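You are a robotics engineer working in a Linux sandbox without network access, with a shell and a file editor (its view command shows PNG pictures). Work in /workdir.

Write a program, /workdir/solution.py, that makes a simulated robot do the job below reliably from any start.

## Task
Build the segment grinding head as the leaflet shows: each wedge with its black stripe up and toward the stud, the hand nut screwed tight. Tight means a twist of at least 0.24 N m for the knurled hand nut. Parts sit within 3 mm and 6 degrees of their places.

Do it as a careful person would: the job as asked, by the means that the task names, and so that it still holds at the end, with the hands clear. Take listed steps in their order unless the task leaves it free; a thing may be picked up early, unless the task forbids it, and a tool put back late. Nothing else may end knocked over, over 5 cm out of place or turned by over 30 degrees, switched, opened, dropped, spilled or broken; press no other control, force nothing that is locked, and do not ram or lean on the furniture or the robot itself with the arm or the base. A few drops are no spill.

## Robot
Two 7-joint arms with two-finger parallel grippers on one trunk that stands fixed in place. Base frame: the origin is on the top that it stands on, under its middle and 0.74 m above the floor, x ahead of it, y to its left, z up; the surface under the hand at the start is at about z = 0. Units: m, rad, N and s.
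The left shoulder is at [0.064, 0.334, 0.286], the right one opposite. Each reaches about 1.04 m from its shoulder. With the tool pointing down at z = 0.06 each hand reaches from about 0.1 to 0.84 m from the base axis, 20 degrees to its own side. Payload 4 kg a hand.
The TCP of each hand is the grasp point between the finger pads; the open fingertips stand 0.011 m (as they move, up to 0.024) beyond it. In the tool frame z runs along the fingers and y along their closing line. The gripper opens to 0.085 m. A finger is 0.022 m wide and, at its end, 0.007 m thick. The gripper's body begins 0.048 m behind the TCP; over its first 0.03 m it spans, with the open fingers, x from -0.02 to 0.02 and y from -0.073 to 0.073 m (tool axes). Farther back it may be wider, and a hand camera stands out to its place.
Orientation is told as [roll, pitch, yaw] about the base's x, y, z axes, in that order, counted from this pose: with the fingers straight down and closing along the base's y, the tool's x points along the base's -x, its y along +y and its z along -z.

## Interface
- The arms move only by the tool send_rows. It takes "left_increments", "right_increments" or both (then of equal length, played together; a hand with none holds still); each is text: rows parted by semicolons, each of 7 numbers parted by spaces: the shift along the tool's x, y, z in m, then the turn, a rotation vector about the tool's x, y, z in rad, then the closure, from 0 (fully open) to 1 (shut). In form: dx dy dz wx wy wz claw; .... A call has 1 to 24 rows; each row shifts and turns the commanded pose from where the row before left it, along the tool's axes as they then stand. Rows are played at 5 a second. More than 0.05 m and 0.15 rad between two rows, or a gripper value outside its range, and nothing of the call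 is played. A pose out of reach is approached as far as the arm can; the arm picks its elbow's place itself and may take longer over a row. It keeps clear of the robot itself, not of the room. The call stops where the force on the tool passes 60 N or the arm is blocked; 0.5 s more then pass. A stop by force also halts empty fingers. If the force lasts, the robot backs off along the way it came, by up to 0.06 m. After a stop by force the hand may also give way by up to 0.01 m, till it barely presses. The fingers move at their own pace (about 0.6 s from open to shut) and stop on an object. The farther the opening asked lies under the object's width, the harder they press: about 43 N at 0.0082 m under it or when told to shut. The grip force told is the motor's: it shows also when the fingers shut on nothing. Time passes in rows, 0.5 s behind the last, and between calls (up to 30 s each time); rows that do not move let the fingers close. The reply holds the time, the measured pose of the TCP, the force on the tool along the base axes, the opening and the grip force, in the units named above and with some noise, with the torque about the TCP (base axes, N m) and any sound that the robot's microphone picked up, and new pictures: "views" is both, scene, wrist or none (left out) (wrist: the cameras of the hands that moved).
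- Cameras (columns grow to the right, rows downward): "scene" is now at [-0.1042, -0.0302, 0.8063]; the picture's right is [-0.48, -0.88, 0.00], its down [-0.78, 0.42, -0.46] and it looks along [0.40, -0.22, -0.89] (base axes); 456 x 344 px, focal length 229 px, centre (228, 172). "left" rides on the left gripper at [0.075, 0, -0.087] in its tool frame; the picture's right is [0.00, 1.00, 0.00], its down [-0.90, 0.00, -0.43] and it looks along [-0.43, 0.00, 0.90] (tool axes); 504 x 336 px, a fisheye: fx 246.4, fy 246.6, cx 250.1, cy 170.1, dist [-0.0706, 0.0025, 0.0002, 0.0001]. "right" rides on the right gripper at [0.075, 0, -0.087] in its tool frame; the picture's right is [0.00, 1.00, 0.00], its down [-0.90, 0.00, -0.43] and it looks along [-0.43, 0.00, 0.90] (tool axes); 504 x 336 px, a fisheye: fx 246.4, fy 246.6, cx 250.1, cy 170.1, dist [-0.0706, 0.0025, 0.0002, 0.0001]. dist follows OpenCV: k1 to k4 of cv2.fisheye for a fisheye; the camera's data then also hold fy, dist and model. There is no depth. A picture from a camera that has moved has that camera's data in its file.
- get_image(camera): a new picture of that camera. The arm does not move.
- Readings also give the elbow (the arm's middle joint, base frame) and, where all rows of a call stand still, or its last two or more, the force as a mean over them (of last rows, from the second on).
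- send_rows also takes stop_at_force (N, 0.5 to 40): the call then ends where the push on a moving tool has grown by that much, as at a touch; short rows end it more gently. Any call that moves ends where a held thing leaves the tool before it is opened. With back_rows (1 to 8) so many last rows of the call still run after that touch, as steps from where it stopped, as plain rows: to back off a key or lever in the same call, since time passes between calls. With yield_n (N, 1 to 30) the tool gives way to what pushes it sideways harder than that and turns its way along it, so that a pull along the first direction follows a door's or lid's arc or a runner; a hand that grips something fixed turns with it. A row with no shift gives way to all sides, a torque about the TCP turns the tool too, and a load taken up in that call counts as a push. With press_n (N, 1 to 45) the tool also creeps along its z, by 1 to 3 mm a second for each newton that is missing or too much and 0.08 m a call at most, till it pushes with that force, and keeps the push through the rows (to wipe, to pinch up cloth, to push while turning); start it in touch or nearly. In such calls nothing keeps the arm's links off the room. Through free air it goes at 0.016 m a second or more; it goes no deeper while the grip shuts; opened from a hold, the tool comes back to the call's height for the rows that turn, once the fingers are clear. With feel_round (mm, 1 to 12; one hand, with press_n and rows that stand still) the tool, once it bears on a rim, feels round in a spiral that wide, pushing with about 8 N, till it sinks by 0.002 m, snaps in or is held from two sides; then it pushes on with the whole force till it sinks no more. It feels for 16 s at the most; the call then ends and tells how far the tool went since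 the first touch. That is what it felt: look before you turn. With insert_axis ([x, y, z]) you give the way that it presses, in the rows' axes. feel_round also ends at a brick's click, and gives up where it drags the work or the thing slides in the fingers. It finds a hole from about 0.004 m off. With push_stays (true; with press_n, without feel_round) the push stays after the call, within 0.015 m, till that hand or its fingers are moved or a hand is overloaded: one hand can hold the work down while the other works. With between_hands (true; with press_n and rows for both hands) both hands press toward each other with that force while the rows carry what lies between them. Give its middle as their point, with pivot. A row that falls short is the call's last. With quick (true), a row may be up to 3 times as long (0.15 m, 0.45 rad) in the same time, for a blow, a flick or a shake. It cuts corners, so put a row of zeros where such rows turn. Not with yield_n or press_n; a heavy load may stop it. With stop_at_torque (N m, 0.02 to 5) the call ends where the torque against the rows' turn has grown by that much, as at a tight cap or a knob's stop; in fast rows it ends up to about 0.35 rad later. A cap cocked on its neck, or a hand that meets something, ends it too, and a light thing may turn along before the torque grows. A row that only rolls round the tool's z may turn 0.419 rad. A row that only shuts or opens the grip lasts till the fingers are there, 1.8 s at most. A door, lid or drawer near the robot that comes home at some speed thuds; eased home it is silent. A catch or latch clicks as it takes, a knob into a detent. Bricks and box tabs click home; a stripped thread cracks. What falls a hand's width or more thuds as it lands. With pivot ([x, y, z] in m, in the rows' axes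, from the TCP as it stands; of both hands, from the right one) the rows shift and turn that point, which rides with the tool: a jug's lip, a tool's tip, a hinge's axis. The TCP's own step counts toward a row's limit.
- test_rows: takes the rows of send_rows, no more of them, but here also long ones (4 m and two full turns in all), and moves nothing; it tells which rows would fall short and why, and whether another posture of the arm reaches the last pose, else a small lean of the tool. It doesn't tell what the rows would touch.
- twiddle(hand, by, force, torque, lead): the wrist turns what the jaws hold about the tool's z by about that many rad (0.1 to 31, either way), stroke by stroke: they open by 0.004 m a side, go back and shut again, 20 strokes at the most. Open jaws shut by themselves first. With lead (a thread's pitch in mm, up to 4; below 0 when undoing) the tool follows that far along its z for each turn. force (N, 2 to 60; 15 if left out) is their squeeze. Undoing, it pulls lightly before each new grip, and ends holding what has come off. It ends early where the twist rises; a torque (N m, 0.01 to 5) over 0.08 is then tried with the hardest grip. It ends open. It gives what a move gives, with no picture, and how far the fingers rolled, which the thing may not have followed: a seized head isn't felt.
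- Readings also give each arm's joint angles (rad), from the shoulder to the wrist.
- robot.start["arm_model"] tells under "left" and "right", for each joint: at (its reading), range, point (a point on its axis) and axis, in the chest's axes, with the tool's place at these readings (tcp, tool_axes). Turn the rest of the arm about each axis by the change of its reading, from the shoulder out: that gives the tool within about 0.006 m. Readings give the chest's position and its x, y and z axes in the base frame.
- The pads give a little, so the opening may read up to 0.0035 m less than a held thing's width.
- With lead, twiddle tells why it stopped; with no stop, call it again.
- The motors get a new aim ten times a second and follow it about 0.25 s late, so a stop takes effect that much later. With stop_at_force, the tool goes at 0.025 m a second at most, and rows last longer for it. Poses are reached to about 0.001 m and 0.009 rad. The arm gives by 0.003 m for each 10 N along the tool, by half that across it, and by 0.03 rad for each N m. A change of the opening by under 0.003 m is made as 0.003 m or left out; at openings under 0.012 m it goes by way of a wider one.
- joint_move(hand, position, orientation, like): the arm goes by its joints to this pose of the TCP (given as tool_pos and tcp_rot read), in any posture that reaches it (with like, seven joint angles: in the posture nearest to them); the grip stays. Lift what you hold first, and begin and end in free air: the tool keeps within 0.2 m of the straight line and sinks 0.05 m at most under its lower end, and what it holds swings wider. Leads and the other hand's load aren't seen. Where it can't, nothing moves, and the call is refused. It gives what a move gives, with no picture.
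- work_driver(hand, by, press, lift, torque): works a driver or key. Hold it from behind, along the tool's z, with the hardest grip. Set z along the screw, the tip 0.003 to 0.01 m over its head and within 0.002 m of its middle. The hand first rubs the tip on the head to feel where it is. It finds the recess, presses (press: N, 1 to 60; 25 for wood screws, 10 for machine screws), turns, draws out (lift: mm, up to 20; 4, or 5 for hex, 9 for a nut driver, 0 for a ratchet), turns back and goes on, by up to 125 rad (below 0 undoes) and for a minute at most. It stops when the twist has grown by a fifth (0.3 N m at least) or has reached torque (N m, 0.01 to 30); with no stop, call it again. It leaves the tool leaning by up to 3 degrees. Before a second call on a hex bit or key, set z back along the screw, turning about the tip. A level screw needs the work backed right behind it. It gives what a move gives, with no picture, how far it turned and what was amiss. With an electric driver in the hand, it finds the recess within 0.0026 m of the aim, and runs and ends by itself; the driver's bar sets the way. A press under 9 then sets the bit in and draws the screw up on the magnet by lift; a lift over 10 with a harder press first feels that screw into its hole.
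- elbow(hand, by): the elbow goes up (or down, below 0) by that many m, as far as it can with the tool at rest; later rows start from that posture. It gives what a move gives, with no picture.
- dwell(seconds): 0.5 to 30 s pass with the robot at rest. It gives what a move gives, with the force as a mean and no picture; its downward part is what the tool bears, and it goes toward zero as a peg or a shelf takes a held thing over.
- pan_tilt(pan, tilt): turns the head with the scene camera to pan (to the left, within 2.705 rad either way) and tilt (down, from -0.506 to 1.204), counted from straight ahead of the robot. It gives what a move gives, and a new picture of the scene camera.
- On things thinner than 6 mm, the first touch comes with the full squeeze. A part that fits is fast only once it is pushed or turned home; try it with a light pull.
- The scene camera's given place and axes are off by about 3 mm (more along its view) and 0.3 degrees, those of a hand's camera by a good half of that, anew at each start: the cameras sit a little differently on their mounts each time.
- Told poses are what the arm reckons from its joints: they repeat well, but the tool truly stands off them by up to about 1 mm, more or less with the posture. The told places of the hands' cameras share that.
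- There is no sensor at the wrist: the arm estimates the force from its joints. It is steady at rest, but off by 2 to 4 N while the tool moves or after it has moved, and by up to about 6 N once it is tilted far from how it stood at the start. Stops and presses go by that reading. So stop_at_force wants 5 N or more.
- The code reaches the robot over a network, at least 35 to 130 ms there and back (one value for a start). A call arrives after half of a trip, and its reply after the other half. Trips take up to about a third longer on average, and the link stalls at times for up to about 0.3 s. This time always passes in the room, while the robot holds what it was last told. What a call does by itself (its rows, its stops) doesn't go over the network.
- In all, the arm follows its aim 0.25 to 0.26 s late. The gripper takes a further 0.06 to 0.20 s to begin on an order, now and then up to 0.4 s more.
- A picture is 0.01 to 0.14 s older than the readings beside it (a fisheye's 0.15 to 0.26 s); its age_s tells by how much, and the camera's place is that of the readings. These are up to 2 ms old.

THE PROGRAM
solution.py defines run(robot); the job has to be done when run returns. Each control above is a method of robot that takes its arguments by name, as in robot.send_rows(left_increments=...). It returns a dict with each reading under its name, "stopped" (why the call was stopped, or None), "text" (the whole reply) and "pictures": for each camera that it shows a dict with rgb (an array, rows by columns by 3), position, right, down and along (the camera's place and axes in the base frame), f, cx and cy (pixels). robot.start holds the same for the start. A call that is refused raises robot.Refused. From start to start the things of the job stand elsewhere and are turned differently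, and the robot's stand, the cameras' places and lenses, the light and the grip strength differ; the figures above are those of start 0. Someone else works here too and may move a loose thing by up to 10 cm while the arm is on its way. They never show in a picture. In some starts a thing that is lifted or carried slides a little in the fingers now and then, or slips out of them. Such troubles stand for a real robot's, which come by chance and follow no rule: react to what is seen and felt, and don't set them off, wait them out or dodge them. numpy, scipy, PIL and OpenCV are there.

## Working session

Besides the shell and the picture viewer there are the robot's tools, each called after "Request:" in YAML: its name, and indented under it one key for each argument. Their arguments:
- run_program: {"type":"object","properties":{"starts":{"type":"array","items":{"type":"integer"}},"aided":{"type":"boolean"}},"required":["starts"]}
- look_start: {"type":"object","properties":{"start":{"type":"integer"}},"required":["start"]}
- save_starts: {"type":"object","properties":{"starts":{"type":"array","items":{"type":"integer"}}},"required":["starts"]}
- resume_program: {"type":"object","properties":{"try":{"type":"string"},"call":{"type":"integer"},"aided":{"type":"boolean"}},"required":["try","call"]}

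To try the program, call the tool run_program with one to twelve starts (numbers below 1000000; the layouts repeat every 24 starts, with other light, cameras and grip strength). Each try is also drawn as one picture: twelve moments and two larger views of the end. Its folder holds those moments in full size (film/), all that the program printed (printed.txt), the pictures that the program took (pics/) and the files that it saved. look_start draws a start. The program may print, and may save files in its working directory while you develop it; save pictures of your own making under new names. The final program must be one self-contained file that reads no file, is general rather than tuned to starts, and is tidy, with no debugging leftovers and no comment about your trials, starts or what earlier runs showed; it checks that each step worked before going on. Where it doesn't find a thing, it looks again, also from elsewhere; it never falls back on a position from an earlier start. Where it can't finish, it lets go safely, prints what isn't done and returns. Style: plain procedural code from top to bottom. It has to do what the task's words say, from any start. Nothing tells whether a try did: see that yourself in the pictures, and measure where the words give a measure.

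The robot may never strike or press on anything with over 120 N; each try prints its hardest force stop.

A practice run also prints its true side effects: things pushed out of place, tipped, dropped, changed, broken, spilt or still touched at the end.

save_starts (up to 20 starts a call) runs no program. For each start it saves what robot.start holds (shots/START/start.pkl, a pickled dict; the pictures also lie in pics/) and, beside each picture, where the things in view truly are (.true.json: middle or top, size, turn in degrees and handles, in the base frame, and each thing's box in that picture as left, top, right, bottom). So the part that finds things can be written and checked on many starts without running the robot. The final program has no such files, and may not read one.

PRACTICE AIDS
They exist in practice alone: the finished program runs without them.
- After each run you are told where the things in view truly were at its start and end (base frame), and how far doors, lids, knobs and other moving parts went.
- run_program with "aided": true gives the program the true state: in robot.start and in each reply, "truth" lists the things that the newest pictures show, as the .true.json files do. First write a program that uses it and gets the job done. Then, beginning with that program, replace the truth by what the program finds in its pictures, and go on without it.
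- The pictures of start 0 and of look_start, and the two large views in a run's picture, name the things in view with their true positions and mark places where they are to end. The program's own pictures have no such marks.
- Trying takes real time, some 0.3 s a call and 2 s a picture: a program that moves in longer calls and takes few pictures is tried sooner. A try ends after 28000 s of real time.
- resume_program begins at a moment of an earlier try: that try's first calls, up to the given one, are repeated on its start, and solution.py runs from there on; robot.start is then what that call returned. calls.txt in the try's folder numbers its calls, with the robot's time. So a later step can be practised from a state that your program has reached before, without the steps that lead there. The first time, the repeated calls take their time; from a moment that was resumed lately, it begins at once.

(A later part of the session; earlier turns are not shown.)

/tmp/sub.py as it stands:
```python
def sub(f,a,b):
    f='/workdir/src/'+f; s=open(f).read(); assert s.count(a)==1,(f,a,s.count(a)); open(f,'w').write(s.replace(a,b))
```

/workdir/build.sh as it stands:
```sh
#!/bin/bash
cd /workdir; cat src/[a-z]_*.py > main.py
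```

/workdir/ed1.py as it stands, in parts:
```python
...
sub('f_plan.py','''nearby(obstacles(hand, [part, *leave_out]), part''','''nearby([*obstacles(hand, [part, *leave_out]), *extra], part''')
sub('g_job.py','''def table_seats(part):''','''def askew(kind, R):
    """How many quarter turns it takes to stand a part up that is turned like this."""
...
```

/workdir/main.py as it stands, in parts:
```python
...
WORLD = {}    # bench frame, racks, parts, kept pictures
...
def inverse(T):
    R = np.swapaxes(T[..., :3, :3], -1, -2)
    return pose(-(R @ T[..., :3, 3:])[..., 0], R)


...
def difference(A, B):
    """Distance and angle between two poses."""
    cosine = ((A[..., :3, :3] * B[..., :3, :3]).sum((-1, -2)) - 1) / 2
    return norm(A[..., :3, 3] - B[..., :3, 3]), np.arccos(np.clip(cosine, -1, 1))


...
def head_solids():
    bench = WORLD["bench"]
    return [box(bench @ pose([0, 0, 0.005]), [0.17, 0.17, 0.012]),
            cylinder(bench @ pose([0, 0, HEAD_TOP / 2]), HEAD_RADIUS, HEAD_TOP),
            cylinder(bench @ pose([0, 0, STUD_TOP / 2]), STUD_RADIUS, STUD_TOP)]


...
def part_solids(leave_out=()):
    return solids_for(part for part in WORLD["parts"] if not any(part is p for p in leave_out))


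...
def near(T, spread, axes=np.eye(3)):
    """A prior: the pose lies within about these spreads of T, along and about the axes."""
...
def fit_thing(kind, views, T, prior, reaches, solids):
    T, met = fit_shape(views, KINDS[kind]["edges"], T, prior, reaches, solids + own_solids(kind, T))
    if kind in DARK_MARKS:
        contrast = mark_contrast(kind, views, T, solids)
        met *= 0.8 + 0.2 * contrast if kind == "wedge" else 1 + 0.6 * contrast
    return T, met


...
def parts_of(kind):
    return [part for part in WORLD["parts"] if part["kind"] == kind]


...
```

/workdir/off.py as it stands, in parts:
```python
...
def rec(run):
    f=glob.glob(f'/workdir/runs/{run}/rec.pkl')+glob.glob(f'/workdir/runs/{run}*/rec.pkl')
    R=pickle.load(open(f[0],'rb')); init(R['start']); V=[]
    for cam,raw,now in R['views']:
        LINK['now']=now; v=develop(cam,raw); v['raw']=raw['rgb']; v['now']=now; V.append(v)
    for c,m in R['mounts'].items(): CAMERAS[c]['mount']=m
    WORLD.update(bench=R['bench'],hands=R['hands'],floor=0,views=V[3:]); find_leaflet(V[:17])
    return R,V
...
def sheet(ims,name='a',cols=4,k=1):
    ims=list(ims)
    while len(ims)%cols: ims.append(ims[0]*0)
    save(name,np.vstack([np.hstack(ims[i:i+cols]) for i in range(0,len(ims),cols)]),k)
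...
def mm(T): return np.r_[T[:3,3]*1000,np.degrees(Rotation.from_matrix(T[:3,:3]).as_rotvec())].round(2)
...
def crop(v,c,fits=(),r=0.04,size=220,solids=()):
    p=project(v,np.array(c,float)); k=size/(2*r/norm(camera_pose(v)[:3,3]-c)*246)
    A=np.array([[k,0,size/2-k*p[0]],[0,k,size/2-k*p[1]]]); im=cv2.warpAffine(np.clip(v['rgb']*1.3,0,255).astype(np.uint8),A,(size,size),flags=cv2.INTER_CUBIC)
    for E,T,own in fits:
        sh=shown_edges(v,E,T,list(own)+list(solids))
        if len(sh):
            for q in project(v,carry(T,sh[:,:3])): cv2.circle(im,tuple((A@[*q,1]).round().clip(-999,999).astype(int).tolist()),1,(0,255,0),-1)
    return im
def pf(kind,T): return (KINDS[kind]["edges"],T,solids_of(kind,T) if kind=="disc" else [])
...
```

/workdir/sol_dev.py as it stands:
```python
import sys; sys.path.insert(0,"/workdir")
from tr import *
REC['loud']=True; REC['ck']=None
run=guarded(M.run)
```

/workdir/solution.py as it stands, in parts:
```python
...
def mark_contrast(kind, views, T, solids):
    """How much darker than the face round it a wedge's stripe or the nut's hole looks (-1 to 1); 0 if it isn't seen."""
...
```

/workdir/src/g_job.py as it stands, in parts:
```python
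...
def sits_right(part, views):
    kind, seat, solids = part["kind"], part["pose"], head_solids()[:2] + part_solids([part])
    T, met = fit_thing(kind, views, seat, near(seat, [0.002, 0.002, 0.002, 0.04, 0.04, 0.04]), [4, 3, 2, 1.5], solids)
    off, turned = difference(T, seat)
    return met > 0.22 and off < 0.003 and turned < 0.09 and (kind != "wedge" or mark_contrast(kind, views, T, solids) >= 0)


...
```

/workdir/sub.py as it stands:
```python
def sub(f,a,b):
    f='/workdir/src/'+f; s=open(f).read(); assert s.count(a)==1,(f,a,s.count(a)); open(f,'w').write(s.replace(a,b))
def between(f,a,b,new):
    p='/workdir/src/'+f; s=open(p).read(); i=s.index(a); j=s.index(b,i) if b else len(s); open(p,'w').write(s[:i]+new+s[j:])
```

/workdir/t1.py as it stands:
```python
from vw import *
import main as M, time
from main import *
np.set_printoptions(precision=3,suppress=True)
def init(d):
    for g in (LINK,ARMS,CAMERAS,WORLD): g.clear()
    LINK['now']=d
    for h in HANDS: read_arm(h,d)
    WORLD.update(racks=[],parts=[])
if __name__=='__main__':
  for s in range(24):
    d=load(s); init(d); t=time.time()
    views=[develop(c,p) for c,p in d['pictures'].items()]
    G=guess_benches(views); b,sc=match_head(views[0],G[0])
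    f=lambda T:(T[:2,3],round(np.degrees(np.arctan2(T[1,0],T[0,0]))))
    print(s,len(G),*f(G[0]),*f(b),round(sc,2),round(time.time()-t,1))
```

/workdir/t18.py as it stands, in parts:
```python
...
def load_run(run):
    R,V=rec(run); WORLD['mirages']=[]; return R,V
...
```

```bash
cd /workdir; tail -22 runs/027_start63/log.txt | cut -c1-200; cat runs/027_start63/printed.txt | tail; cat sol_pin.py; ls runs/027_start63/pics | tail -8; cat off.py | head -60
```

```text
[ 174.7 #109]   confirm 0.52 [ 1.   0.9 -0. ] TRUE off [ 0.1 -0.7  0.5] tilt 0 (mine 0)
[ 184.9 #117]   FORGET pin by note [ -52. -141.  170.]
[ 187.0 #118]   travel failed left
[ 187.8 #120]   DELIVER FAILED lost
[ 194.3 #124]   jm left
[ 207.6 #134]   pins [('0.30', '[  36.3 -104.7    5. ] up [-0.77  0.64  0.  ]', 'TRUE off [1.3 1.1 0. ] tilt 90 (mine 90)'), ('0.10', '[ 47.5 -96.   22.5] up [-0. -0.  1.]', 'TRUE off [ -9.8  -7.6 -17
[ 223.9 #145]   jm left
[ 226.1 #146]   jm left
[ 228.5 #148]   FORGET pin by examine [  36. -105.    5.]
[ 228.5 #148]   pins [('0.42', '[  38.3 -104.7    5. ] up [-0.77  0.64  0.  ]', 'TRUE off [-0.7  1.1  0. ] tilt 90 (mine 90)'), ('0.09', '[ 61.8 -90.3  22.5] up [-0. -0.  1.]', 'TRUE off [-24.1 -13.4 
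[ 228.5 #148] plan pin left head cost 5.2 [  38.3 -104.7    5. ] up [-0.77  0.64  0.  ] w 10 tilt 30
[ 233.6 #151]   jm left
[ 235.6 #152]   jm left
[ 237.4 #154]   confirm 0.16 [0. 0. 0.] TRUE off [-0.7  1.1  0. ] tilt 90 (mine 90)
[ 248.3 #161]   jm left
[ 251.7 #163]   SLID [-1.9  0.  -0. ] 3.9 TRUE off [5.4 8.9 3.2] tilt 32 (mine 4)
[ 253.8 #167]   grip [0. 0. 0.] 0.0 TRUE off [5.4 8.5 2.8] tilt 29 (mine 0)
[ 255.8 #170]   grip [0. 0. 0.] 0.0 TRUE off [5.4 8.4 2.6] tilt 28 (mine 0)
[ 260.2 #174]   sink [  0.47   0.11 -16.97] -> [  0.34  -0.1  -12.19]
[ 263.0 #178]   SLID [-0.7 -0.  -1.8] -3.67 TRUE off [ 7.7 12.3  4. ] tilt 39 (mine 4)
[ 267.8 #182]   sink [  0.09   0.17 -17.62] -> [-0.25 -0.6   3.49]
[ 281.6 #194] cpu 62.7 pictures 39
Not done: fitting of pin, sleeve, wedge, disc, segment, nut.
VERDICT {'segment': (6, 282.4, 0), 'wedge': (6, 353.8, 126), 'pin': (2, 17.5, 90), 'sleeve': (1, 358.9, 0), 'disc': (1, 368.2, 0)}
import sys; sys.path.insert(0,"/workdir")
from tr import *
REC['loud']=True; REC['ck']=None
REC['drop']=dict(pin=3)
M.ORDER=ORDER
_f=M.fit_parts
M.fit_parts=lambda kind: _f(kind) and False
run=guarded(M.run)
198_left.json
198_left.png
207_left.json
207_left.png
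217_left.json
217_left.png
221_left.json
221_left.png
"offline replay of recorded pictures"
import glob
from t1 import *
def rec(run):
    f=glob.glob(f'/workdir/runs/{run}/rec.pkl')+glob.glob(f'/workdir/runs/{run}*/rec.pkl')
    R=pickle.load(open(f[0],'rb')); init(R['start']); V=[]
    for cam,raw,now in R['views']:
        LINK['now']=now; v=develop(cam,raw); v['raw']=raw['rgb']; v['now']=now; V.append(v)
    for c,m in R['mounts'].items(): CAMERAS[c]['mount']=m
    WORLD.update(bench=R['bench'],hands=R['hands'],floor=0,views=V[3:]); find_leaflet(V[:17])
    return R,V
def truth(R,upto=None):
    T={}
    for t in R['truth'][:upto]:
        for th in (t or []): T[(th['name'],tuple(th['centre']))]=th
    return list(T.values())
def sheet(ims,name='a',cols=4,k=1):
    ims=list(ims)
    while len(ims)%cols: ims.append(ims[0]*0)
    save(name,np.vstack([np.hstack(ims[i:i+cols]) for i in range(0,len(ims),cols)]),k)
def yaw(T): return np.degrees(np.arctan2(T[1,0],T[0,0]))
def mm(T): return np.r_[T[:3,3]*1000,np.degrees(Rotation.from_matrix(T[:3,:3]).as_rotvec())].round(2)
def recal(R,V):
    "calibrate again with the present constants"
    for h in R['hands']:
        vs=[v for v in V[3:] if v['camera']==h and norm(project(v,R['bench'][:3,3]+.055*UP)-[250,115])<15][:4]
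        bench=WORLD['bench']; spread=np.array([0.02,0.02,1e-5,1e-5,1e-5,0.1,6e-4,6e-4,8e-4,5e-4,5e-4,5e-4])
        x,met=refine(vs,[shown_edges(v,HEAD_EDGES,bench,[]) for v in vs],lambda x,v:(nudged(bench,x),nudged(v['told'],x[6:])),12,lambda x:x/spread,[5,4,3,3,2,2,1.5])
        WORLD['bench'],CAMERAS[h]['mount']=nudged(bench,x),nudged(np.eye(4),x[6:])
def draw(v,solids=(),k=1):
    im=cv2.resize(v['raw'],None,fx=k,fy=k,interpolation=cv2.INTER_CUBIC)
    for T,half,r in solids:
        E=shape([drum(r,-half[2],half[2]) if r else block(2*half)],spacing=0.006) if half.max()<0.45 else None
        if E is None: continue
        for p in project(v,carry(T,E[:,:3])): cv2.circle(im,tuple(((p+.5)*k-.5).round().astype(int).tolist()),0,(0,255,0),-1)
    return im
def crop(v,c,fits=(),r=0.04,size=220,solids=()):
    p=project(v,np.array(c,float)); k=size/(2*r/norm(camera_pose(v)[:3,3]-c)*246)
    A=np.array([[k,0,size/2-k*p[0]],[0,k,size/2-k*p[1]]]); im=cv2.warpAffine(np.clip(v['rgb']*1.3,0,255).astype(np.uint8),A,(size,size),flags=cv2.INTER_CUBIC)
    for E,T,own in fits:
        sh=shown_edges(v,E,T,list(own)+list(solids))
        if len(sh):
            for q in project(v,carry(T,sh[:,:3])): cv2.circle(im,tuple((A@[*q,1]).round().clip(-999,999).astype(int).tolist()),1,(0,255,0),-1)
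    return im
def pf(kind,T): return (KINDS[kind]["edges"],T,solids_of(kind,T) if kind=="disc" else [])
def nearest(V,c,n): 
    vs=sorted([v for v in V if unhidden(v,np.array(c,float)[None],[])[0]],key=lambda v:norm(v['told'][:3,3]-c))[:n]
    return (vs*n)[:n]
def world(run):
    R,V=rec(run); recal(R,V); f=f'/workdir/view/stock_{run}.pkl'
    import os
    if os.path.exists(f): WORLD['parts']=pickle.load(open(f,'rb'))
    else: take_stock(V[3:]); pickle.dump(WORLD['parts'],open(f,'wb'))
    for h in HANDS: ARMS[h]['aim']=tool(h)
    return R,V
def parked(h):
    "pretend that the hand is parked"
    side=np.sign(ARMS[h]['shoulder'][1]); T=from_polar(h,np.array([side*(1.7 if abs(yaw(WORLD['bench']))<20 or h=='left' else 2.8),.33,.36,0,0,0])); q=backward(h,T,0.)
    LINK['now']=dict(LINK['now']); LINK['now'][h+'_joint angles']=q.tolist()
```

```bash
cd /workdir; cat t28.py | head -30; cat > t37.py <<'E'
from off import *
from t28 import *
R,V=load_run('027_start63') if False else rec('027_start63')
f=R['travels'][-1]; WORLD.update(f['world'])
ims=[]
for p in parts_of('pin'):
    print(p['place'],mm(inverse(WORLD['bench'])@p['pose']))
    solids=head_solids()[:2]+part_solids([p])
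    for k in (2,):
        T,met=fit_thing('pin',V[-k:],p['pose'],near(p['pose'],[.002,.002,.002,.04,.04,.04]),[4,3,2,1.5],solids)
        print(k,met,difference(T,p['pose']))
    for v in V[-3:]: ims.append(crop(v,p['pose'][:3,3],[pf('pin',p['pose'])],size=300))
sheet(ims,'a',3)
E
python t37.py
```

```text
"state at the end of a recorded run"
from t18 import *
def last_state(run,i=-1):
    R,V=load_run(run); f=R['travels'][i]; lf=WORLD['leaflet']; WORLD.update(f['world']); WORLD.setdefault('leaflet',lf); ARMS.update(f['arms']); LINK.update(now=f['now'],busy=f['busy']); return R,V
if __name__=='__main__':
    R,V=last_state(sys.argv[1]); kind=sys.argv[2]
    for part in loose(kind):
        T=part['pose']; print(mm(inverse(WORLD['bench'])@T),len(pick_options('right',part)[0]))
        things = trunk_solids() + bench_solids() + part_solids([part]); touch = min(clearance(carry(T, KINDS[kind]["skin"]), 0.0, things), 0) - 0.001; share = np.linspace(0, 1, 6)[:, None]; hand='right'
        for far,angle in grid([.03,.08],np.arange(36)*np.pi/18):
            way=turn(2,angle)[:,0]
            if clearance(carry(shifted(T, share * far * way), KINDS[kind]["skin"]), 0.0, things).min() < touch: continue
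            tools, push = pushers(part, way), (far + 0.008) * way; solids = nearby(obstacles(hand, [part]), T[:3, 3], 0.7)
            a=appraise(hand, tools, np.zeros(len(tools)), approach_way(tools), solids, solids_of(kind, T))[0]; b=appraise(hand, shifted(tools, push), np.zeros(len(tools)), approach_way(tools), solids)[0]
            print(far,round(np.degrees(angle)),(hand_gap(tools,hand_balls(SLACK),solids)>.0014).sum(),np.isfinite(a).sum(),np.isfinite(a+b).sum(),len(pick_options(hand,{**part,'pose':shifted(T,far*way)},[part])[2]),end=' | ')
        sheet([crop(v,T[:3,3],r=.15,size=300) for v in nearest(V[-12:],T[:3,3],2)],cols=2)
0 [  0.   -32.    62.5  155.88  90.     0.  ]
2 0.2570569153113997 (np.float64(0.0016990078386269793), np.float64(0.019259704568731148))
1 [-0.  32.  62.5  0.   0.  60. ]
2 0.6494308703978756 (np.float64(0.001774685162503709), np.float64(0.009318307684853753))
```

View /workdir/view/a.png

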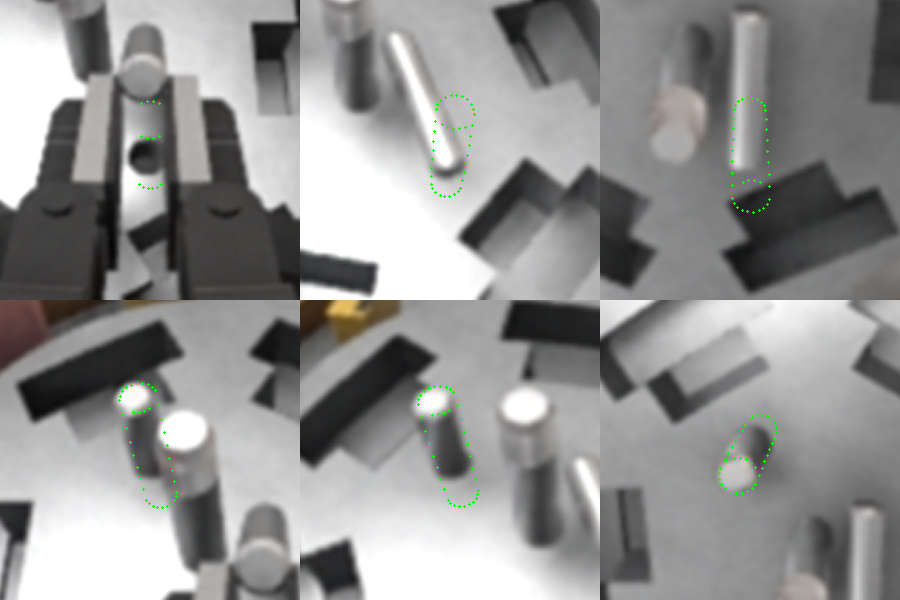

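```bash
cd /workdir; cat > e_.py <<'E'
from sub import *
sub('g_job.py','''    return met > 0.22 and off < 0.003 and turned < 0.09 and (kind != "wedge" or mark_contrast(kind, views, T, solids) >= 0)''',
'''    striped = kind != "wedge" or mark_contrast(kind, views, T, solids) >= 0
    return met > (0.4 if kind == "pin" else 0.22) and off < 0.003 and turned < 0.09 and striped''')
E
python e_.py; ./build.sh; cp sol_dev.py solution.py
```

```text
(no output)
```

Request:
run_program:
  starts: [85,68,64,65,66,67,69,71,72,73,74,76]
  aided: true

```text
start 85: the program ran to its end; ended at 881 s after 568 calls; force stops 0; side effects: none; picture: runs/029_start85/film.png
truly, at the start (base frame, m): grinding segment middle [0.514, -0.193, 0.043], turned 32.0 degrees; brass wedge middle [0.345, -0.354, 0.02], turned -158.0 degrees; grinding segment middle [0.122, -0.484, 0.043], turned 39.0 degrees; brass wedge middle [0.448, -0.64, 0.02], turned -158.0 degrees; grinding segment middle [0.179, -0.569, 0.043], turned 89.0 degrees; brass wedge middle [0.179, -0.486, 0.02], turned 143.0 degrees; grinding segment middle [0.189, -0.368, 0.043], turned -48.0 degrees; brass wedge middle [0.114, -0.654, 0.02], turned 72.0 degrees; grinding segment middle [0.267, -0.176, 0.043], turned 109.0 degrees; brass wedge middle [0.269, -0.877, 0.02], turned 172.0 degrees; grinding segment middle [0.429, -0.473, 0.043], turned 169.0 degrees; brass wedge middle [0.372, -0.799, 0.02], turned -159.0 degrees; drive pin middle [0.225, -0.702, 0.029], turned 180.0 degrees; drive pin middle [0.285, -0.702, 0.029], turned 180.0 degrees; nylon sleeve middle [0.237, -0.741, 0.007], turned -126.0 degrees; clamp disc middle [0.09, -0.204, 0.013], turned -94.0 degrees
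truly, at the end (base frame, m): grinding segment middle [0.357, -0.51, 0.078], turned -30.0 degrees; brass wedge middle [0.248, -0.448, 0.05], turned 150.0 degrees; grinding segment middle [0.295, -0.547, 0.078], turned 90.0 degrees; brass wedge middle [0.248, -0.502, 0.05], turned -150.0 degrees; grinding segment middle [0.233, -0.511, 0.078], turned 30.0 degrees; brass wedge middle [0.341, -0.448, 0.05], turned 30.0 degrees; grinding segment middle [0.232, -0.44, 0.078], turned -31.0 degrees; grinding segment middle [0.357, -0.44, 0.078], turned 30.0 degrees; brass wedge middle [0.342, -0.502, 0.05], turned -30.0 degrees; grinding segment middle [0.295, -0.403, 0.078], turned 90.0 degrees; drive pin middle [0.295, -0.507, 0.063], turned -149.0 degrees; drive pin middle [0.295, -0.443, 0.063], turned -150.0 degrees; clamp disc middle [0.295, -0.474, 0.083], turned 90.0 degrees; knurled hand nut middle [0.295, -0.475, 0.106], turned 72.0 degrees
The grinding head is built and the nut is tight.
VERDICT {'segment': (7, 145.0, 0), 'wedge': (5, 143.2, 0), 'pin': (2, 0.6, 0), 'disc': (1, 1.2, 0), 'nut': (1, 0.3, 0)}

start 68: the program ran to its end; ended at 1006 s after 635 calls; force stops 0; side effects: none; picture: runs/029_start68/film.png
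truly, at the start (base frame, m): grinding segment middle [0.094, -0.615, 0.043], turned 63.0 degrees; brass wedge middle [0.153, -0.708, 0.02], turned 102.0 degrees; grinding segment middle [0.317, -0.328, 0.043], turned 179.0 degrees; brass wedge middle [0.413, -0.823, 0.02], turned 60.0 degrees; grinding segment middle [0.109, -0.432, 0.043], turned 157.0 degrees; brass wedge middle [0.243, -0.788, 0.02], turned 143.0 degrees; grinding segment middle [0.438, -0.157, 0.043], turned -119.0 degrees; brass wedge middle [0.319, -0.829, 0.02], turned 89.0 degrees; grinding segment middle [0.197, -0.338, 0.009], turned 140.0 degrees; brass wedge middle [0.444, -0.369, 0.02], turned -128.0 degrees; grinding segment middle [0.143, -0.359, 0.043], turned 85.0 degrees; brass wedge middle [0.167, -0.398, 0.02], turned 92.0 degrees; drive pin middle [0.251, -0.699, 0.029], turned -167.0 degrees; drive pin middle [0.309, -0.686, 0.029], turned -167.0 degrees; nylon sleeve middle [0.407, -0.469, 0.007], turned -147.0 degrees; clamp disc middle [0.212, -0.1, 0.013], turned -68.0 degrees
truly, at the end (base frame, m): grinding segment middle [0.233, -0.511, 0.078], turned 30.0 degrees; grinding segment middle [0.295, -0.403, 0.078], turned 90.0 degrees; grinding segment middle [0.232, -0.439, 0.078], turned 150.0 degrees; grinding segment middle [0.357, -0.439, 0.078], turned -150.0 degrees; brass wedge middle [0.248, -0.448, 0.05], turned 150.0 degrees; grinding segment middle [0.296, -0.547, 0.078], turned -90.0 degrees; grinding segment middle [0.357, -0.51, 0.078], turned -30.0 degrees; brass wedge middle [0.342, -0.503, 0.05], turned -30.0 degrees; drive pin middle [0.295, -0.508, 0.063], turned -122.0 degrees; drive pin middle [0.295, -0.443, 0.063], turned -122.0 degrees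; clamp disc middle [0.296, -0.475, 0.083], turned 90.0 degrees; knurled hand nut middle [0.295, -0.475, 0.106], turned -30.0 degrees
The grinding head is built and the nut is tight.
VERDICT {'segment': (7, 162.8, 0), 'wedge': (5, 125.3, 13), 'pin': (2, 0.9, 0), 'disc': (1, 0.9, 0), 'nut': (1, 0.3, 0)}

start 64: the program ran to its end; ended at 1031 s after 680 calls; force stops 0; side effects: none; picture: runs/029_start64/film.png
truly, at the start (base frame, m): grinding segment middle [0.22, -0.364, 0.043], turned -166.0 degrees; brass wedge middle [0.199, -0.442, 0.02], turned 115.0 degrees; grinding segment middle [0.202, -0.495, 0.043], turned 98.0 degrees; brass wedge middle [0.273, -0.813, 0.02], turned -116.0 degrees; grinding segment middle [0.388, -0.346, 0.043], turned 98.0 degrees; brass wedge middle [0.338, -0.591, 0.02], turned 6.0 degrees; grinding segment middle [0.287, -0.167, 0.043], turned 9.0 degrees; brass wedge middle [0.163, -0.543, 0.02], turned 65.0 degrees; grinding segment middle [0.098, -0.41, 0.043], turned -61.0 degrees; brass wedge middle [0.455, -0.402, 0.008], turned -81.0 degrees; grinding segment middle [0.482, -0.373, 0.043], turned 14.0 degrees; brass wedge middle [0.404, -0.814, 0.02], turned 44.0 degrees; drive pin middle [0.274, -0.717, 0.029], turned -178.0 degrees; drive pin middle [0.334, -0.715, 0.029], turned -178.0 degrees; nylon sleeve middle [0.461, -0.529, 0.007], turned 79.0 degrees; clamp disc middle [0.399, -0.159, 0.013], turned 177.0 degrees
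truly, at the end (base frame, m): grinding segment middle [0.282, -0.511, 0.078], turned -151.0 degrees; brass wedge middle [0.392, -0.502, 0.05], turned -30.0 degrees; grinding segment middle [0.344, -0.547, 0.078], turned 90.0 degrees; grinding segment middle [0.282, -0.439, 0.078], turned -30.0 degrees; brass wedge middle [0.298, -0.502, 0.05], turned -150.0 degrees; grinding segment middle [0.407, -0.439, 0.078], turned 30.0 degrees; brass wedge middle [0.298, -0.448, 0.05], turned 150.0 degrees; grinding segment middle [0.345, -0.403, 0.078], turned -89.0 degrees; brass wedge middle [0.391, -0.448, 0.05], turned 30.0 degrees; grinding segment middle [0.408, -0.511, 0.078], turned -30.0 degrees; brass wedge middle [0.345, -0.421, 0.05], turned 90.0 degrees; drive pin middle [0.345, -0.443, 0.063], turned -149.0 degrees; drive pin middle [0.345, -0.507, 0.063], turned -177.0 degrees; nylon sleeve middle [0.345, -0.475, 0.063], turned 87.0 degrees; clamp disc middle [0.345, -0.475, 0.083], turned 90.0 degrees; knurled hand nut middle [0.345, -0.475, 0.106], turned 158.0 degrees
The grinding head is built and the nut is tight.
VERDICT {'segment': (7, 144.5, 0), 'wedge': (6, 155.2, 2), 'pin': (2, 1.0, 0), 'sleeve': (1, 1.0, 0), 'disc': (1, 0.8, 0), 'nut': (1, 0.8, 0)}

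start 65: the program ran to its end; ended at 456 s after 310 calls; force stops 0; side effects: none; picture: runs/029_start65/film.png
truly, at the start (base frame, m): grinding segment middle [0.092, 0.137, 0.009], turned 154.0 degrees; brass wedge middle [0.059, 0.063, 0.008], turned 5.0 degrees; grinding segment middle [0.117, 0.457, 0.043], turned -52.0 degrees; brass wedge middle [0.1, 0.257, 0.02], turned -23.0 degrees; grinding segment middle [0.372, 0.076, 0.043], turned 60.0 degrees; brass wedge middle [0.211, -0.242, 0.02], turned 154.0 degrees; grinding segment middle [0.15, 0.337, 0.043], turned -157.0 degrees; brass wedge middle [0.298, 0.275, 0.02], turned 113.0 degrees; grinding segment middle [0.24, 0.306, 0.043], turned 98.0 degrees; brass wedge middle [0.299, -0.142, 0.02], turned -67.0 degrees; grinding segment middle [0.267, 0.494, 0.043], turned 111.0 degrees; brass wedge middle [0.23, -0.113, 0.02], turned 96.0 degrees; drive pin middle [0.176, -0.059, 0.029], turned -180.0 degrees; drive pin middle [0.236, -0.058, 0.029], turned -180.0 degrees; nylon sleeve middle [0.352, -0.145, 0.007], turned 86.0 degrees; clamp disc middle [0.423, 0.543, 0.013], turned 49.0 degrees
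truly, at the end (base frame, m): grinding segment middle [0.092, 0.137, 0.009], turned 154.0 degrees; brass wedge middle [0.059, 0.063, 0.008], turned 5.0 degrees; grinding segment middle [0.117, 0.457, 0.043], turned -52.0 degrees; brass wedge middle [0.1, 0.257, 0.02], turned -23.0 degrees; grinding segment middle [0.372, 0.076, 0.043], turned 60.0 degrees; brass wedge middle [0.211, -0.242, 0.02], turned 154.0 degrees; grinding segment middle [0.15, 0.337, 0.043], turned -157.0 degrees; grinding segment middle [0.24, 0.306, 0.043], turned 98.0 degrees; brass wedge middle [0.299, -0.142, 0.02], turned -67.0 degrees; grinding segment middle [0.267, 0.494, 0.043], turned 111.0 degrees; brass wedge middle [0.23, -0.113, 0.02], turned 96.0 degrees; drive pin middle [0.133, -0.208, 0.005], turned 28.0 degrees; drive pin middle [0.245, 0.143, 0.063], turned -135.0 degrees; nylon sleeve middle [0.352, -0.145, 0.007], turned 86.0 degrees; clamp disc middle [0.423, 0.543, 0.013], turned 49.0 degrees; knurled hand nut middle [0.105, 0.202, 0.01], turned 130.0 degrees
Not done: fitting of pin, sleeve, wedge, disc, segment, nut.
VERDICT {'segment': (6, 250.3, 90), 'wedge': (6, 366.0, 174), 'pin': (2, 373.1, 90), 'sleeve': (1, 342.1, 0), 'disc': (1, 414.6, 0)}

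start 66: the program ran to its end; ended at 903 s after 575 calls; force stops 0; side effects: none; picture: runs/029_start66/film.png
truly, at the start (base frame, m): grinding segment middle [0.485, -0.167, 0.043], turned -71.0 degrees; brass wedge middle [0.472, -0.384, 0.02], turned -140.0 degrees; grinding segment middle [0.175, -0.261, 0.043], turned 135.0 degrees; brass wedge middle [0.142, -0.627, 0.02], turned 170.0 degrees; grinding segment middle [0.193, -0.433, 0.043], turned -3.0 degrees; brass wedge middle [0.164, -0.763, 0.02], turned 174.0 degrees; grinding segment middle [0.386, -0.294, 0.043], turned 93.0 degrees; grinding segment middle [0.305, -0.304, 0.043], turned -84.0 degrees; brass wedge middle [0.493, -0.312, 0.02], turned -169.0 degrees; grinding segment middle [0.416, -0.09, 0.043], turned -161.0 degrees; brass wedge middle [0.214, -0.507, 0.015], turned -86.0 degrees; drive pin middle [0.204, -0.664, 0.029], turned -170.0 degrees; drive pin middle [0.264, -0.654, 0.029], turned -170.0 degrees; nylon sleeve middle [0.363, -0.669, 0.015], turned 161.0 degrees; clamp disc middle [0.199, -0.028, 0.013], turned 169.0 degrees; knurled hand nut middle [0.126, -0.422, 0.01], turned 50.0 degrees
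truly, at the end (base frame, m): grinding segment middle [0.407, -0.389, 0.078], turned -150.0 degrees; brass wedge middle [0.298, -0.452, 0.05], turned -150.0 degrees; grinding segment middle [0.344, -0.497, 0.078], turned 90.0 degrees; grinding segment middle [0.345, -0.353, 0.078], turned 90.0 degrees; grinding segment middle [0.283, -0.461, 0.078], turned 30.0 degrees; grinding segment middle [0.283, -0.389, 0.078], turned -30.0 degrees; brass wedge middle [0.298, -0.398, 0.05], turned 149.0 degrees; grinding segment middle [0.407, -0.462, 0.078], turned 151.0 degrees; brass wedge middle [0.392, -0.452, 0.05], turned -30.0 degrees; drive pin middle [0.345, -0.457, 0.063], turned -125.0 degrees; drive pin middle [0.344, -0.393, 0.063], turned -110.0 degrees; nylon sleeve middle [0.344, -0.425, 0.063], turned 133.0 degrees; clamp disc middle [0.345, -0.426, 0.083], turned 89.0 degrees; knurled hand nut middle [0.345, -0.425, 0.106], turned 79.0 degrees
The grinding head is built and the nut is tight.
VERDICT {'segment': (7, 145.0, 0), 'wedge': (5, 157.2, 10), 'pin': (2, 0.7, 0), 'sleeve': (1, 0.7, 0), 'disc': (1, 1.0, 0), 'nut': (1, 0.5, 0)}

start 67: the program ran to its end; ended at 812 s after 508 calls; force stops 0; side effects: none; picture: runs/029_start67/film.png
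truly, at the start (base frame, m): grinding segment middle [0.084, -0.227, 0.043], turned -156.0 degrees; brass wedge middle [0.176, -0.321, 0.02], turned 48.0 degrees; grinding segment middle [0.21, -0.395, 0.043], turned -144.0 degrees; brass wedge middle [0.467, -0.417, 0.02], turned 149.0 degrees; grinding segment middle [0.556, -0.228, 0.043], turned -34.0 degrees; brass wedge middle [0.462, -0.689, 0.02], turned -54.0 degrees; grinding segment middle [0.4, -0.128, 0.043], turned 152.0 degrees; brass wedge middle [0.314, -0.725, 0.02], turned 98.0 degrees; grinding segment middle [0.479, -0.329, 0.043], turned -162.0 degrees; brass wedge middle [0.173, -0.652, 0.02], turned 30.0 degrees; grinding segment middle [0.394, -0.293, 0.043], turned 179.0 degrees; brass wedge middle [0.176, -0.706, 0.02], turned 26.0 degrees; drive pin middle [0.298, -0.632, 0.029], turned -178.0 degrees; drive pin middle [0.358, -0.629, 0.029], turned -178.0 degrees; nylon sleeve middle [0.255, -0.752, 0.007], turned 164.0 degrees; clamp disc middle [0.203, -0.041, 0.013], turned -86.0 degrees
truly, at the end (base frame, m): grinding segment middle [0.407, -0.461, 0.078], turned 151.0 degrees; brass wedge middle [0.345, -0.479, 0.05], turned -90.0 degrees; grinding segment middle [0.282, -0.389, 0.078], turned 150.0 degrees; brass wedge middle [0.298, -0.452, 0.05], turned -150.0 degrees; grinding segment middle [0.345, -0.497, 0.078], turned -90.0 degrees; brass wedge middle [0.392, -0.452, 0.05], turned -30.0 degrees; grinding segment middle [0.407, -0.39, 0.078], turned 30.0 degrees; brass wedge middle [0.298, -0.398, 0.05], turned 150.0 degrees; grinding segment middle [0.344, -0.353, 0.078], turned -90.0 degrees; brass wedge middle [0.345, -0.371, 0.05], turned 90.0 degrees; grinding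 segment middle [0.282, -0.461, 0.078], turned -150.0 degrees; brass wedge middle [0.392, -0.398, 0.05], turned 30.0 degrees; drive pin middle [0.345, -0.458, 0.063], turned -148.0 degrees; drive pin middle [0.345, -0.394, 0.063], turned -148.0 degrees; nylon sleeve middle [0.345, -0.424, 0.063], turned -130.0 degrees; clamp disc middle [0.345, -0.425, 0.083], turned -90.0 degrees
The grinding head is built and the nut is tight.
VERDICT {'segment': (6, 0.7, 0), 'wedge': (6, 0.7, 0), 'pin': (2, 0.9, 0), 'sleeve': (1, 1.5, 0), 'disc': (1, 0.5, 0)}

start 69: the program ran to its end; ended at 1128 s after 702 calls; force stops 0; side effects: none; picture: runs/029_start69/film.png
truly, at the start (base frame, m): grinding segment middle [0.029, 0.158, 0.043], turned -133.0 degrees; brass wedge middle [0.124, 0.283, 0.02], turned 75.0 degrees; grinding segment middle [0.371, 0.251, 0.043], turned 176.0 degrees; brass wedge middle [0.216, 0.303, 0.02], turned 17.0 degrees; grinding segment middle [0.051, 0.225, 0.043], turned 90.0 degrees; brass wedge middle [0.137, 0.148, 0.02], turned -60.0 degrees; grinding segment middle [0.378, 0.136, 0.043], turned 120.0 degrees; brass wedge middle [0.356, 0.066, 0.02], turned 45.0 degrees; grinding segment middle [0.045, 0.497, 0.043], turned -85.0 degrees; brass wedge middle [0.277, -0.196, 0.02], turned 174.0 degrees; grinding segment middle [0.366, 0.334, 0.043], turned 75.0 degrees; brass wedge middle [0.252, -0.113, 0.02], turned -138.0 degrees; drive pin middle [0.19, -0.056, 0.029], turned 180.0 degrees; drive pin middle [0.25, -0.056, 0.029], turned 180.0 degrees; nylon sleeve middle [0.173, 0.057, 0.007], turned -174.0 degrees; clamp disc middle [0.199, 0.582, 0.013], turned -95.0 degrees
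truly, at the end (base frame, m): grinding segment middle [0.245, 0.247, 0.078], turned -90.0 degrees; grinding segment middle [0.182, 0.139, 0.078], turned -150.0 degrees; brass wedge middle [0.198, 0.202, 0.05], turned 150.0 degrees; grinding segment middle [0.308, 0.139, 0.078], turned -30.0 degrees; brass wedge middle [0.245, 0.121, 0.05], turned -90.0 degrees; grinding segment middle [0.183, 0.21, 0.078], turned 150.0 degrees; grinding segment middle [0.245, 0.103, 0.078], turned 90.0 degrees; grinding segment middle [0.307, 0.21, 0.078], turned 30.0 degrees; drive pin middle [0.245, 0.206, 0.063], turned -150.0 degrees; drive pin middle [0.245, 0.143, 0.063], turned -150.0 degrees; clamp disc middle [0.246, 0.175, 0.083], turned 90.0 degrees; knurled hand nut middle [0.245, 0.175, 0.106], turned 179.0 degrees; knurled arbor nut middle [0.165, 0.68, 0.022], turned 180.0 degrees
The grinding head is built and the nut is tight.
VERDICT {'segment': (6, 1.7, 0), 'wedge': (6, 0.9, 0), 'pin': (2, 1.7, 0), 'disc': (1, 1.6, 0), 'nut': (1, 0.7, 0)}

start 71: the program ran to its end; ended at 960 s after 593 calls; force stops 0; side effects: none; picture: runs/029_start71/film.png
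truly, at the start (base frame, m): grinding segment middle [0.176, -0.213, 0.043], turned 33.0 degrees; brass wedge middle [0.202, -0.529, 0.02], turned -83.0 degrees; grinding segment middle [0.439, -0.116, 0.043], turned -77.0 degrees; brass wedge middle [0.342, -0.305, 0.02], turned 107.0 degrees; grinding segment middle [0.489, -0.327, 0.009], turned 139.0 degrees; brass wedge middle [0.484, -0.728, 0.02], turned 22.0 degrees; grinding segment middle [0.16, -0.343, 0.043], turned 114.0 degrees; brass wedge middle [0.49, -0.445, 0.02], turned 37.0 degrees; grinding segment middle [0.198, -0.406, 0.043], turned 106.0 degrees; brass wedge middle [0.176, -0.803, 0.02], turned 94.0 degrees; grinding segment middle [0.473, -0.384, 0.043], turned -29.0 degrees; brass wedge middle [0.309, -0.543, 0.02], turned 63.0 degrees; drive pin middle [0.275, -0.652, 0.029], turned 180.0 degrees; drive pin middle [0.335, -0.652, 0.029], turned 180.0 degrees; nylon sleeve middle [0.215, -0.594, 0.007], turned -33.0 degrees; clamp disc middle [0.249, -0.074, 0.013], turned 173.0 degrees
truly, at the end (base frame, m): grinding segment middle [0.407, -0.461, 0.078], turned -29.0 degrees; brass wedge middle [0.391, -0.453, 0.05], turned -30.0 degrees; grinding segment middle [0.407, -0.39, 0.078], turned -150.0 degrees; brass wedge middle [0.344, -0.371, 0.05], turned 89.0 degrees; grinding segment middle [0.345, -0.497, 0.078], turned 89.0 degrees; brass wedge middle [0.392, -0.399, 0.05], turned 31.0 degrees; grinding segment middle [0.345, -0.353, 0.078], turned 90.0 degrees; brass wedge middle [0.298, -0.399, 0.05], turned 150.0 degrees; grinding segment middle [0.283, -0.46, 0.078], turned 30.0 degrees; grinding segment middle [0.283, -0.389, 0.078], turned -31.0 degrees; brass wedge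 middle [0.298, -0.453, 0.05], turned -150.0 degrees; drive pin middle [0.345, -0.457, 0.063], turned -149.0 degrees; drive pin middle [0.345, -0.394, 0.063], turned -151.0 degrees; nylon sleeve middle [0.345, -0.425, 0.063], turned 34.0 degrees; clamp disc middle [0.345, -0.425, 0.083], turned 90.0 degrees; knurled hand nut middle [0.345, -0.425, 0.106], turned 34.0 degrees
The grinding head is built and the nut is tight.
VERDICT {'segment': (6, 1.4, 0), 'wedge': (6, 1.5, 1), 'pin': (1, 1.1, 0), 'sleeve': (1, 0.5, 0), 'disc': (1, 0.1, 0), 'nut': (1, 0.1, 0)}

start 72: the program ran to its end; ended at 828 s after 520 calls; force stops 0; side effects: none; picture: runs/029_start72/film.png
truly, at the start (base frame, m): grinding segment middle [0.011, -0.172, 0.043], turned 40.0 degrees; brass wedge middle [0.252, -0.768, 0.02], turned -113.0 degrees; grinding segment middle [0.534, -0.137, 0.043], turned 90.0 degrees; brass wedge middle [0.154, -0.606, 0.02], turned 155.0 degrees; grinding segment middle [0.151, -0.375, 0.043], turned 122.0 degrees; brass wedge middle [0.153, -0.471, 0.02], turned 179.0 degrees; grinding segment middle [0.117, -0.267, 0.043], turned 5.0 degrees; brass wedge middle [0.174, -0.522, 0.02], turned 8.0 degrees; grinding segment middle [0.414, -0.451, 0.043], turned 137.0 degrees; brass wedge middle [0.355, -0.482, 0.02], turned 165.0 degrees; grinding segment middle [0.259, -0.255, 0.043], turned -73.0 degrees; brass wedge middle [0.242, -0.48, 0.02], turned 64.0 degrees; drive pin middle [0.242, -0.604, 0.029], turned 177.0 degrees; drive pin middle [0.302, -0.607, 0.029], turned 177.0 degrees; nylon sleeve middle [0.372, -0.701, 0.007], turned 148.0 degrees; clamp disc middle [0.443, 0.004, 0.013], turned -32.0 degrees
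truly, at the end (base frame, m): grinding segment middle [0.358, -0.339, 0.078], turned 30.0 degrees; grinding segment middle [0.295, -0.447, 0.078], turned 90.0 degrees; grinding segment middle [0.232, -0.339, 0.078], turned 150.0 degrees; brass wedge middle [0.248, -0.402, 0.05], turned -150.0 degrees; grinding segment middle [0.357, -0.411, 0.078], turned -30.0 degrees; brass wedge middle [0.295, -0.321, 0.05], turned 90.0 degrees; grinding segment middle [0.295, -0.303, 0.078], turned 90.0 degrees; brass wedge middle [0.295, -0.429, 0.05], turned -89.0 degrees; grinding segment middle [0.233, -0.412, 0.078], turned -150.0 degrees; brass wedge middle [0.248, -0.348, 0.05], turned 150.0 degrees; drive pin middle [0.295, -0.407, 0.063], turned -168.0 degrees; nylon sleeve middle [0.296, -0.375, 0.063], turned -116.0 degrees; clamp disc middle [0.296, -0.375, 0.083], turned -90.0 degrees; knurled hand nut middle [0.295, -0.375, 0.106], turned 161.0 degrees
The grinding head is built and the nut is tight.
VERDICT {'segment': (7, 145.5, 0), 'wedge': (5, 0.9, 1), 'pin': (2, 0.9, 0), 'sleeve': (1, 1.4, 0), 'disc': (1, 1.3, 0), 'nut': (1, 0.7, 0)}

start 73: the program ran to its end; ended at 2113 s after 1598 calls; force stops 0; side effects: none; picture: runs/029_start73/film.png
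truly, at the start (base frame, m): grinding segment middle [0.152, -0.31, 0.043], turned -150.0 degrees; brass wedge middle [0.21, -0.4, 0.02], turned 161.0 degrees; grinding segment middle [0.471, -0.473, 0.043], turned -103.0 degrees; brass wedge middle [0.368, -0.739, 0.02], turned 1.0 degrees; grinding segment middle [0.226, -0.316, 0.043], turned -73.0 degrees; brass wedge middle [0.159, -0.601, 0.02], turned -120.0 degrees; grinding segment middle [0.486, -0.432, 0.043], turned 90.0 degrees; brass wedge middle [0.498, -0.592, 0.02], turned -148.0 degrees; grinding segment middle [0.44, -0.311, 0.043], turned 75.0 degrees; brass wedge middle [0.325, -0.751, 0.02], turned -73.0 degrees; grinding segment middle [0.297, -0.299, 0.043], turned 55.0 degrees; brass wedge middle [0.178, -0.509, 0.02], turned -34.0 degrees; drive pin middle [0.275, -0.652, 0.029], turned -180.0 degrees; drive pin middle [0.335, -0.652, 0.029], turned -180.0 degrees; nylon sleeve middle [0.431, -0.52, 0.011], turned 150.0 degrees; clamp disc middle [0.223, -0.078, 0.013], turned 75.0 degrees
truly, at the end (base frame, m): grinding segment middle [0.407, -0.462, 0.078], turned 150.0 degrees; brass wedge middle [0.298, -0.399, 0.05], turned 150.0 degrees; grinding segment middle [0.282, -0.389, 0.078], turned 150.0 degrees; brass wedge middle [0.391, -0.398, 0.05], turned 30.0 degrees; grinding segment middle [0.345, -0.497, 0.078], turned -90.0 degrees; brass wedge middle [0.344, -0.479, 0.05], turned -90.0 degrees; grinding segment middle [0.346, -0.353, 0.078], turned 90.0 degrees; brass wedge middle [0.298, -0.452, 0.05], turned -150.0 degrees; grinding segment middle [0.407, -0.389, 0.078], turned 30.0 degrees; brass wedge middle [0.391, -0.452, 0.05], turned -30.0 degrees; grinding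 segment middle [0.282, -0.461, 0.078], turned 30.0 degrees; brass wedge middle [0.345, -0.371, 0.05], turned 90.0 degrees; drive pin middle [0.345, -0.457, 0.063], turned -135.0 degrees; drive pin middle [0.345, -0.393, 0.063], turned 166.0 degrees; nylon sleeve middle [0.345, -0.425, 0.063], turned 155.0 degrees; clamp disc middle [0.344, -0.425, 0.083], turned -90.0 degrees
The grinding head is built and the nut is tight.
VERDICT {'segment': (6, 1.2, 0), 'wedge': (6, 1.3, 0), 'pin': (2, 0.6, 0), 'sleeve': (1, 0.5, 0), 'disc': (1, 1.2, 0)}

start 74: the program ran to its end; ended at 1545 s after 898 calls; force stops 0; side effects: none; picture: runs/029_start74/film.png
truly, at the start (base frame, m): grinding segment middle [0.044, 0.13, 0.043], turned 128.0 degrees; brass wedge middle [0.437, -0.109, 0.02], turned 21.0 degrees; grinding segment middle [0.05, 0.466, 0.043], turned -19.0 degrees; brass wedge middle [0.264, -0.139, 0.02], turned -85.0 degrees; grinding segment middle [0.076, 0.185, 0.043], turned -71.0 degrees; brass wedge middle [0.271, 0.067, 0.02], turned 122.0 degrees; grinding segment middle [0.248, 0.294, 0.043], turned 76.0 degrees; brass wedge middle [0.363, -0.149, 0.02], turned 141.0 degrees; grinding segment middle [0.125, 0.278, 0.043], turned -172.0 degrees; brass wedge middle [0.1, 0.015, 0.02], turned 168.0 degrees; grinding segment middle [0.377, 0.237, 0.043], turned 3.0 degrees; brass wedge middle [0.125, -0.135, 0.02], turned 37.0 degrees; drive pin middle [0.175, -0.052, 0.029], turned -180.0 degrees; drive pin middle [0.235, -0.052, 0.029], turned -180.0 degrees; nylon sleeve middle [0.136, 0.104, 0.007], turned 92.0 degrees; clamp disc middle [0.347, 0.52, 0.013], turned 14.0 degrees
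truly, at the end (base frame, m): grinding segment middle [0.307, 0.211, 0.078], turned -151.0 degrees; grinding segment middle [0.245, 0.103, 0.078], turned -90.0 degrees; grinding segment middle [0.183, 0.138, 0.078], turned 30.0 degrees; grinding segment middle [0.245, 0.247, 0.078], turned 90.0 degrees; grinding segment middle [0.308, 0.139, 0.078], turned 150.0 degrees; grinding segment middle [0.183, 0.211, 0.078], turned -29.0 degrees; clamp disc middle [0.245, 0.175, 0.083], turned -91.0 degrees; knurled hand nut middle [0.245, 0.175, 0.106], turned -78.0 degrees; knurled arbor nut middle [0.165, 0.68, 0.022], turned -180.0 degrees
Not done: fitting of nut.
VERDICT {'segment': (6, 0.9, 0), 'wedge': (6, 1.1, 0), 'pin': (1, 0.6, 0), 'sleeve': (1, 0.6, 0), 'disc': (1, 0.3, 0), 'nut': (1, 0.3, 0)}

start 76: the program ran to its end; ended at 792 s after 509 calls; force stops 0; side effects: none; picture: runs/029_start76/film.png
truly, at the start (base frame, m): grinding segment middle [0.163, -0.354, 0.043], turned -121.0 degrees; brass wedge middle [0.178, -0.48, 0.02], turned -144.0 degrees; grinding segment middle [0.19, -0.415, 0.043], turned -87.0 degrees; brass wedge middle [0.461, -0.632, 0.02], turned 5.0 degrees; grinding segment middle [0.154, -0.187, 0.043], turned 150.0 degrees; brass wedge middle [0.102, -0.602, 0.02], turned 112.0 degrees; grinding segment middle [0.232, -0.124, 0.043], turned -178.0 degrees; brass wedge middle [0.436, -0.714, 0.02], turned 4.0 degrees; grinding segment middle [0.375, -0.298, 0.043], turned 143.0 degrees; brass wedge middle [0.495, -0.537, 0.02], turned -107.0 degrees; grinding segment middle [0.262, -0.311, 0.043], turned 138.0 degrees; brass wedge middle [0.47, -0.364, 0.02], turned 143.0 degrees; drive pin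 middle [0.251, -0.618, 0.029], turned 176.0 degrees; drive pin middle [0.311, -0.623, 0.029], turned 176.0 degrees; nylon sleeve middle [0.377, -0.774, 0.007], turned -42.0 degrees; clamp disc middle [0.459, -0.079, 0.013], turned -178.0 degrees
truly, at the end (base frame, m): grinding segment middle [0.407, -0.39, 0.078], turned -150.0 degrees; brass wedge middle [0.344, -0.479, 0.05], turned -90.0 degrees; grinding segment middle [0.345, -0.353, 0.078], turned -89.0 degrees; brass wedge middle [0.344, -0.371, 0.05], turned 90.0 degrees; grinding segment middle [0.345, -0.498, 0.078], turned 90.0 degrees; grinding segment middle [0.407, -0.462, 0.078], turned 150.0 degrees; brass wedge middle [0.392, -0.452, 0.05], turned -30.0 degrees; grinding segment middle [0.282, -0.389, 0.078], turned 149.0 degrees; brass wedge middle [0.298, -0.399, 0.05], turned 150.0 degrees; grinding segment middle [0.282, -0.461, 0.078], turned -150.0 degrees; brass wedge middle [0.298, -0.453, 0.05], turned -150.0 degrees; drive pin middle [0.344, -0.458, 0.063], turned -139.0 degrees; drive pin middle [0.345, -0.393, 0.063], turned -154.0 degrees; clamp disc middle [0.345, -0.426, 0.083], turned 90.0 degrees; knurled hand nut middle [0.345, -0.425, 0.106], turned 139.0 degrees
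The grinding head is built and the nut is tight.
VERDICT {'segment': (6, 0.7, 0), 'wedge': (7, 116.4, 4), 'pin': (2, 1.0, 0), 'disc': (1, 0.4, 0), 'nut': (1, 0.6, 0)}
```

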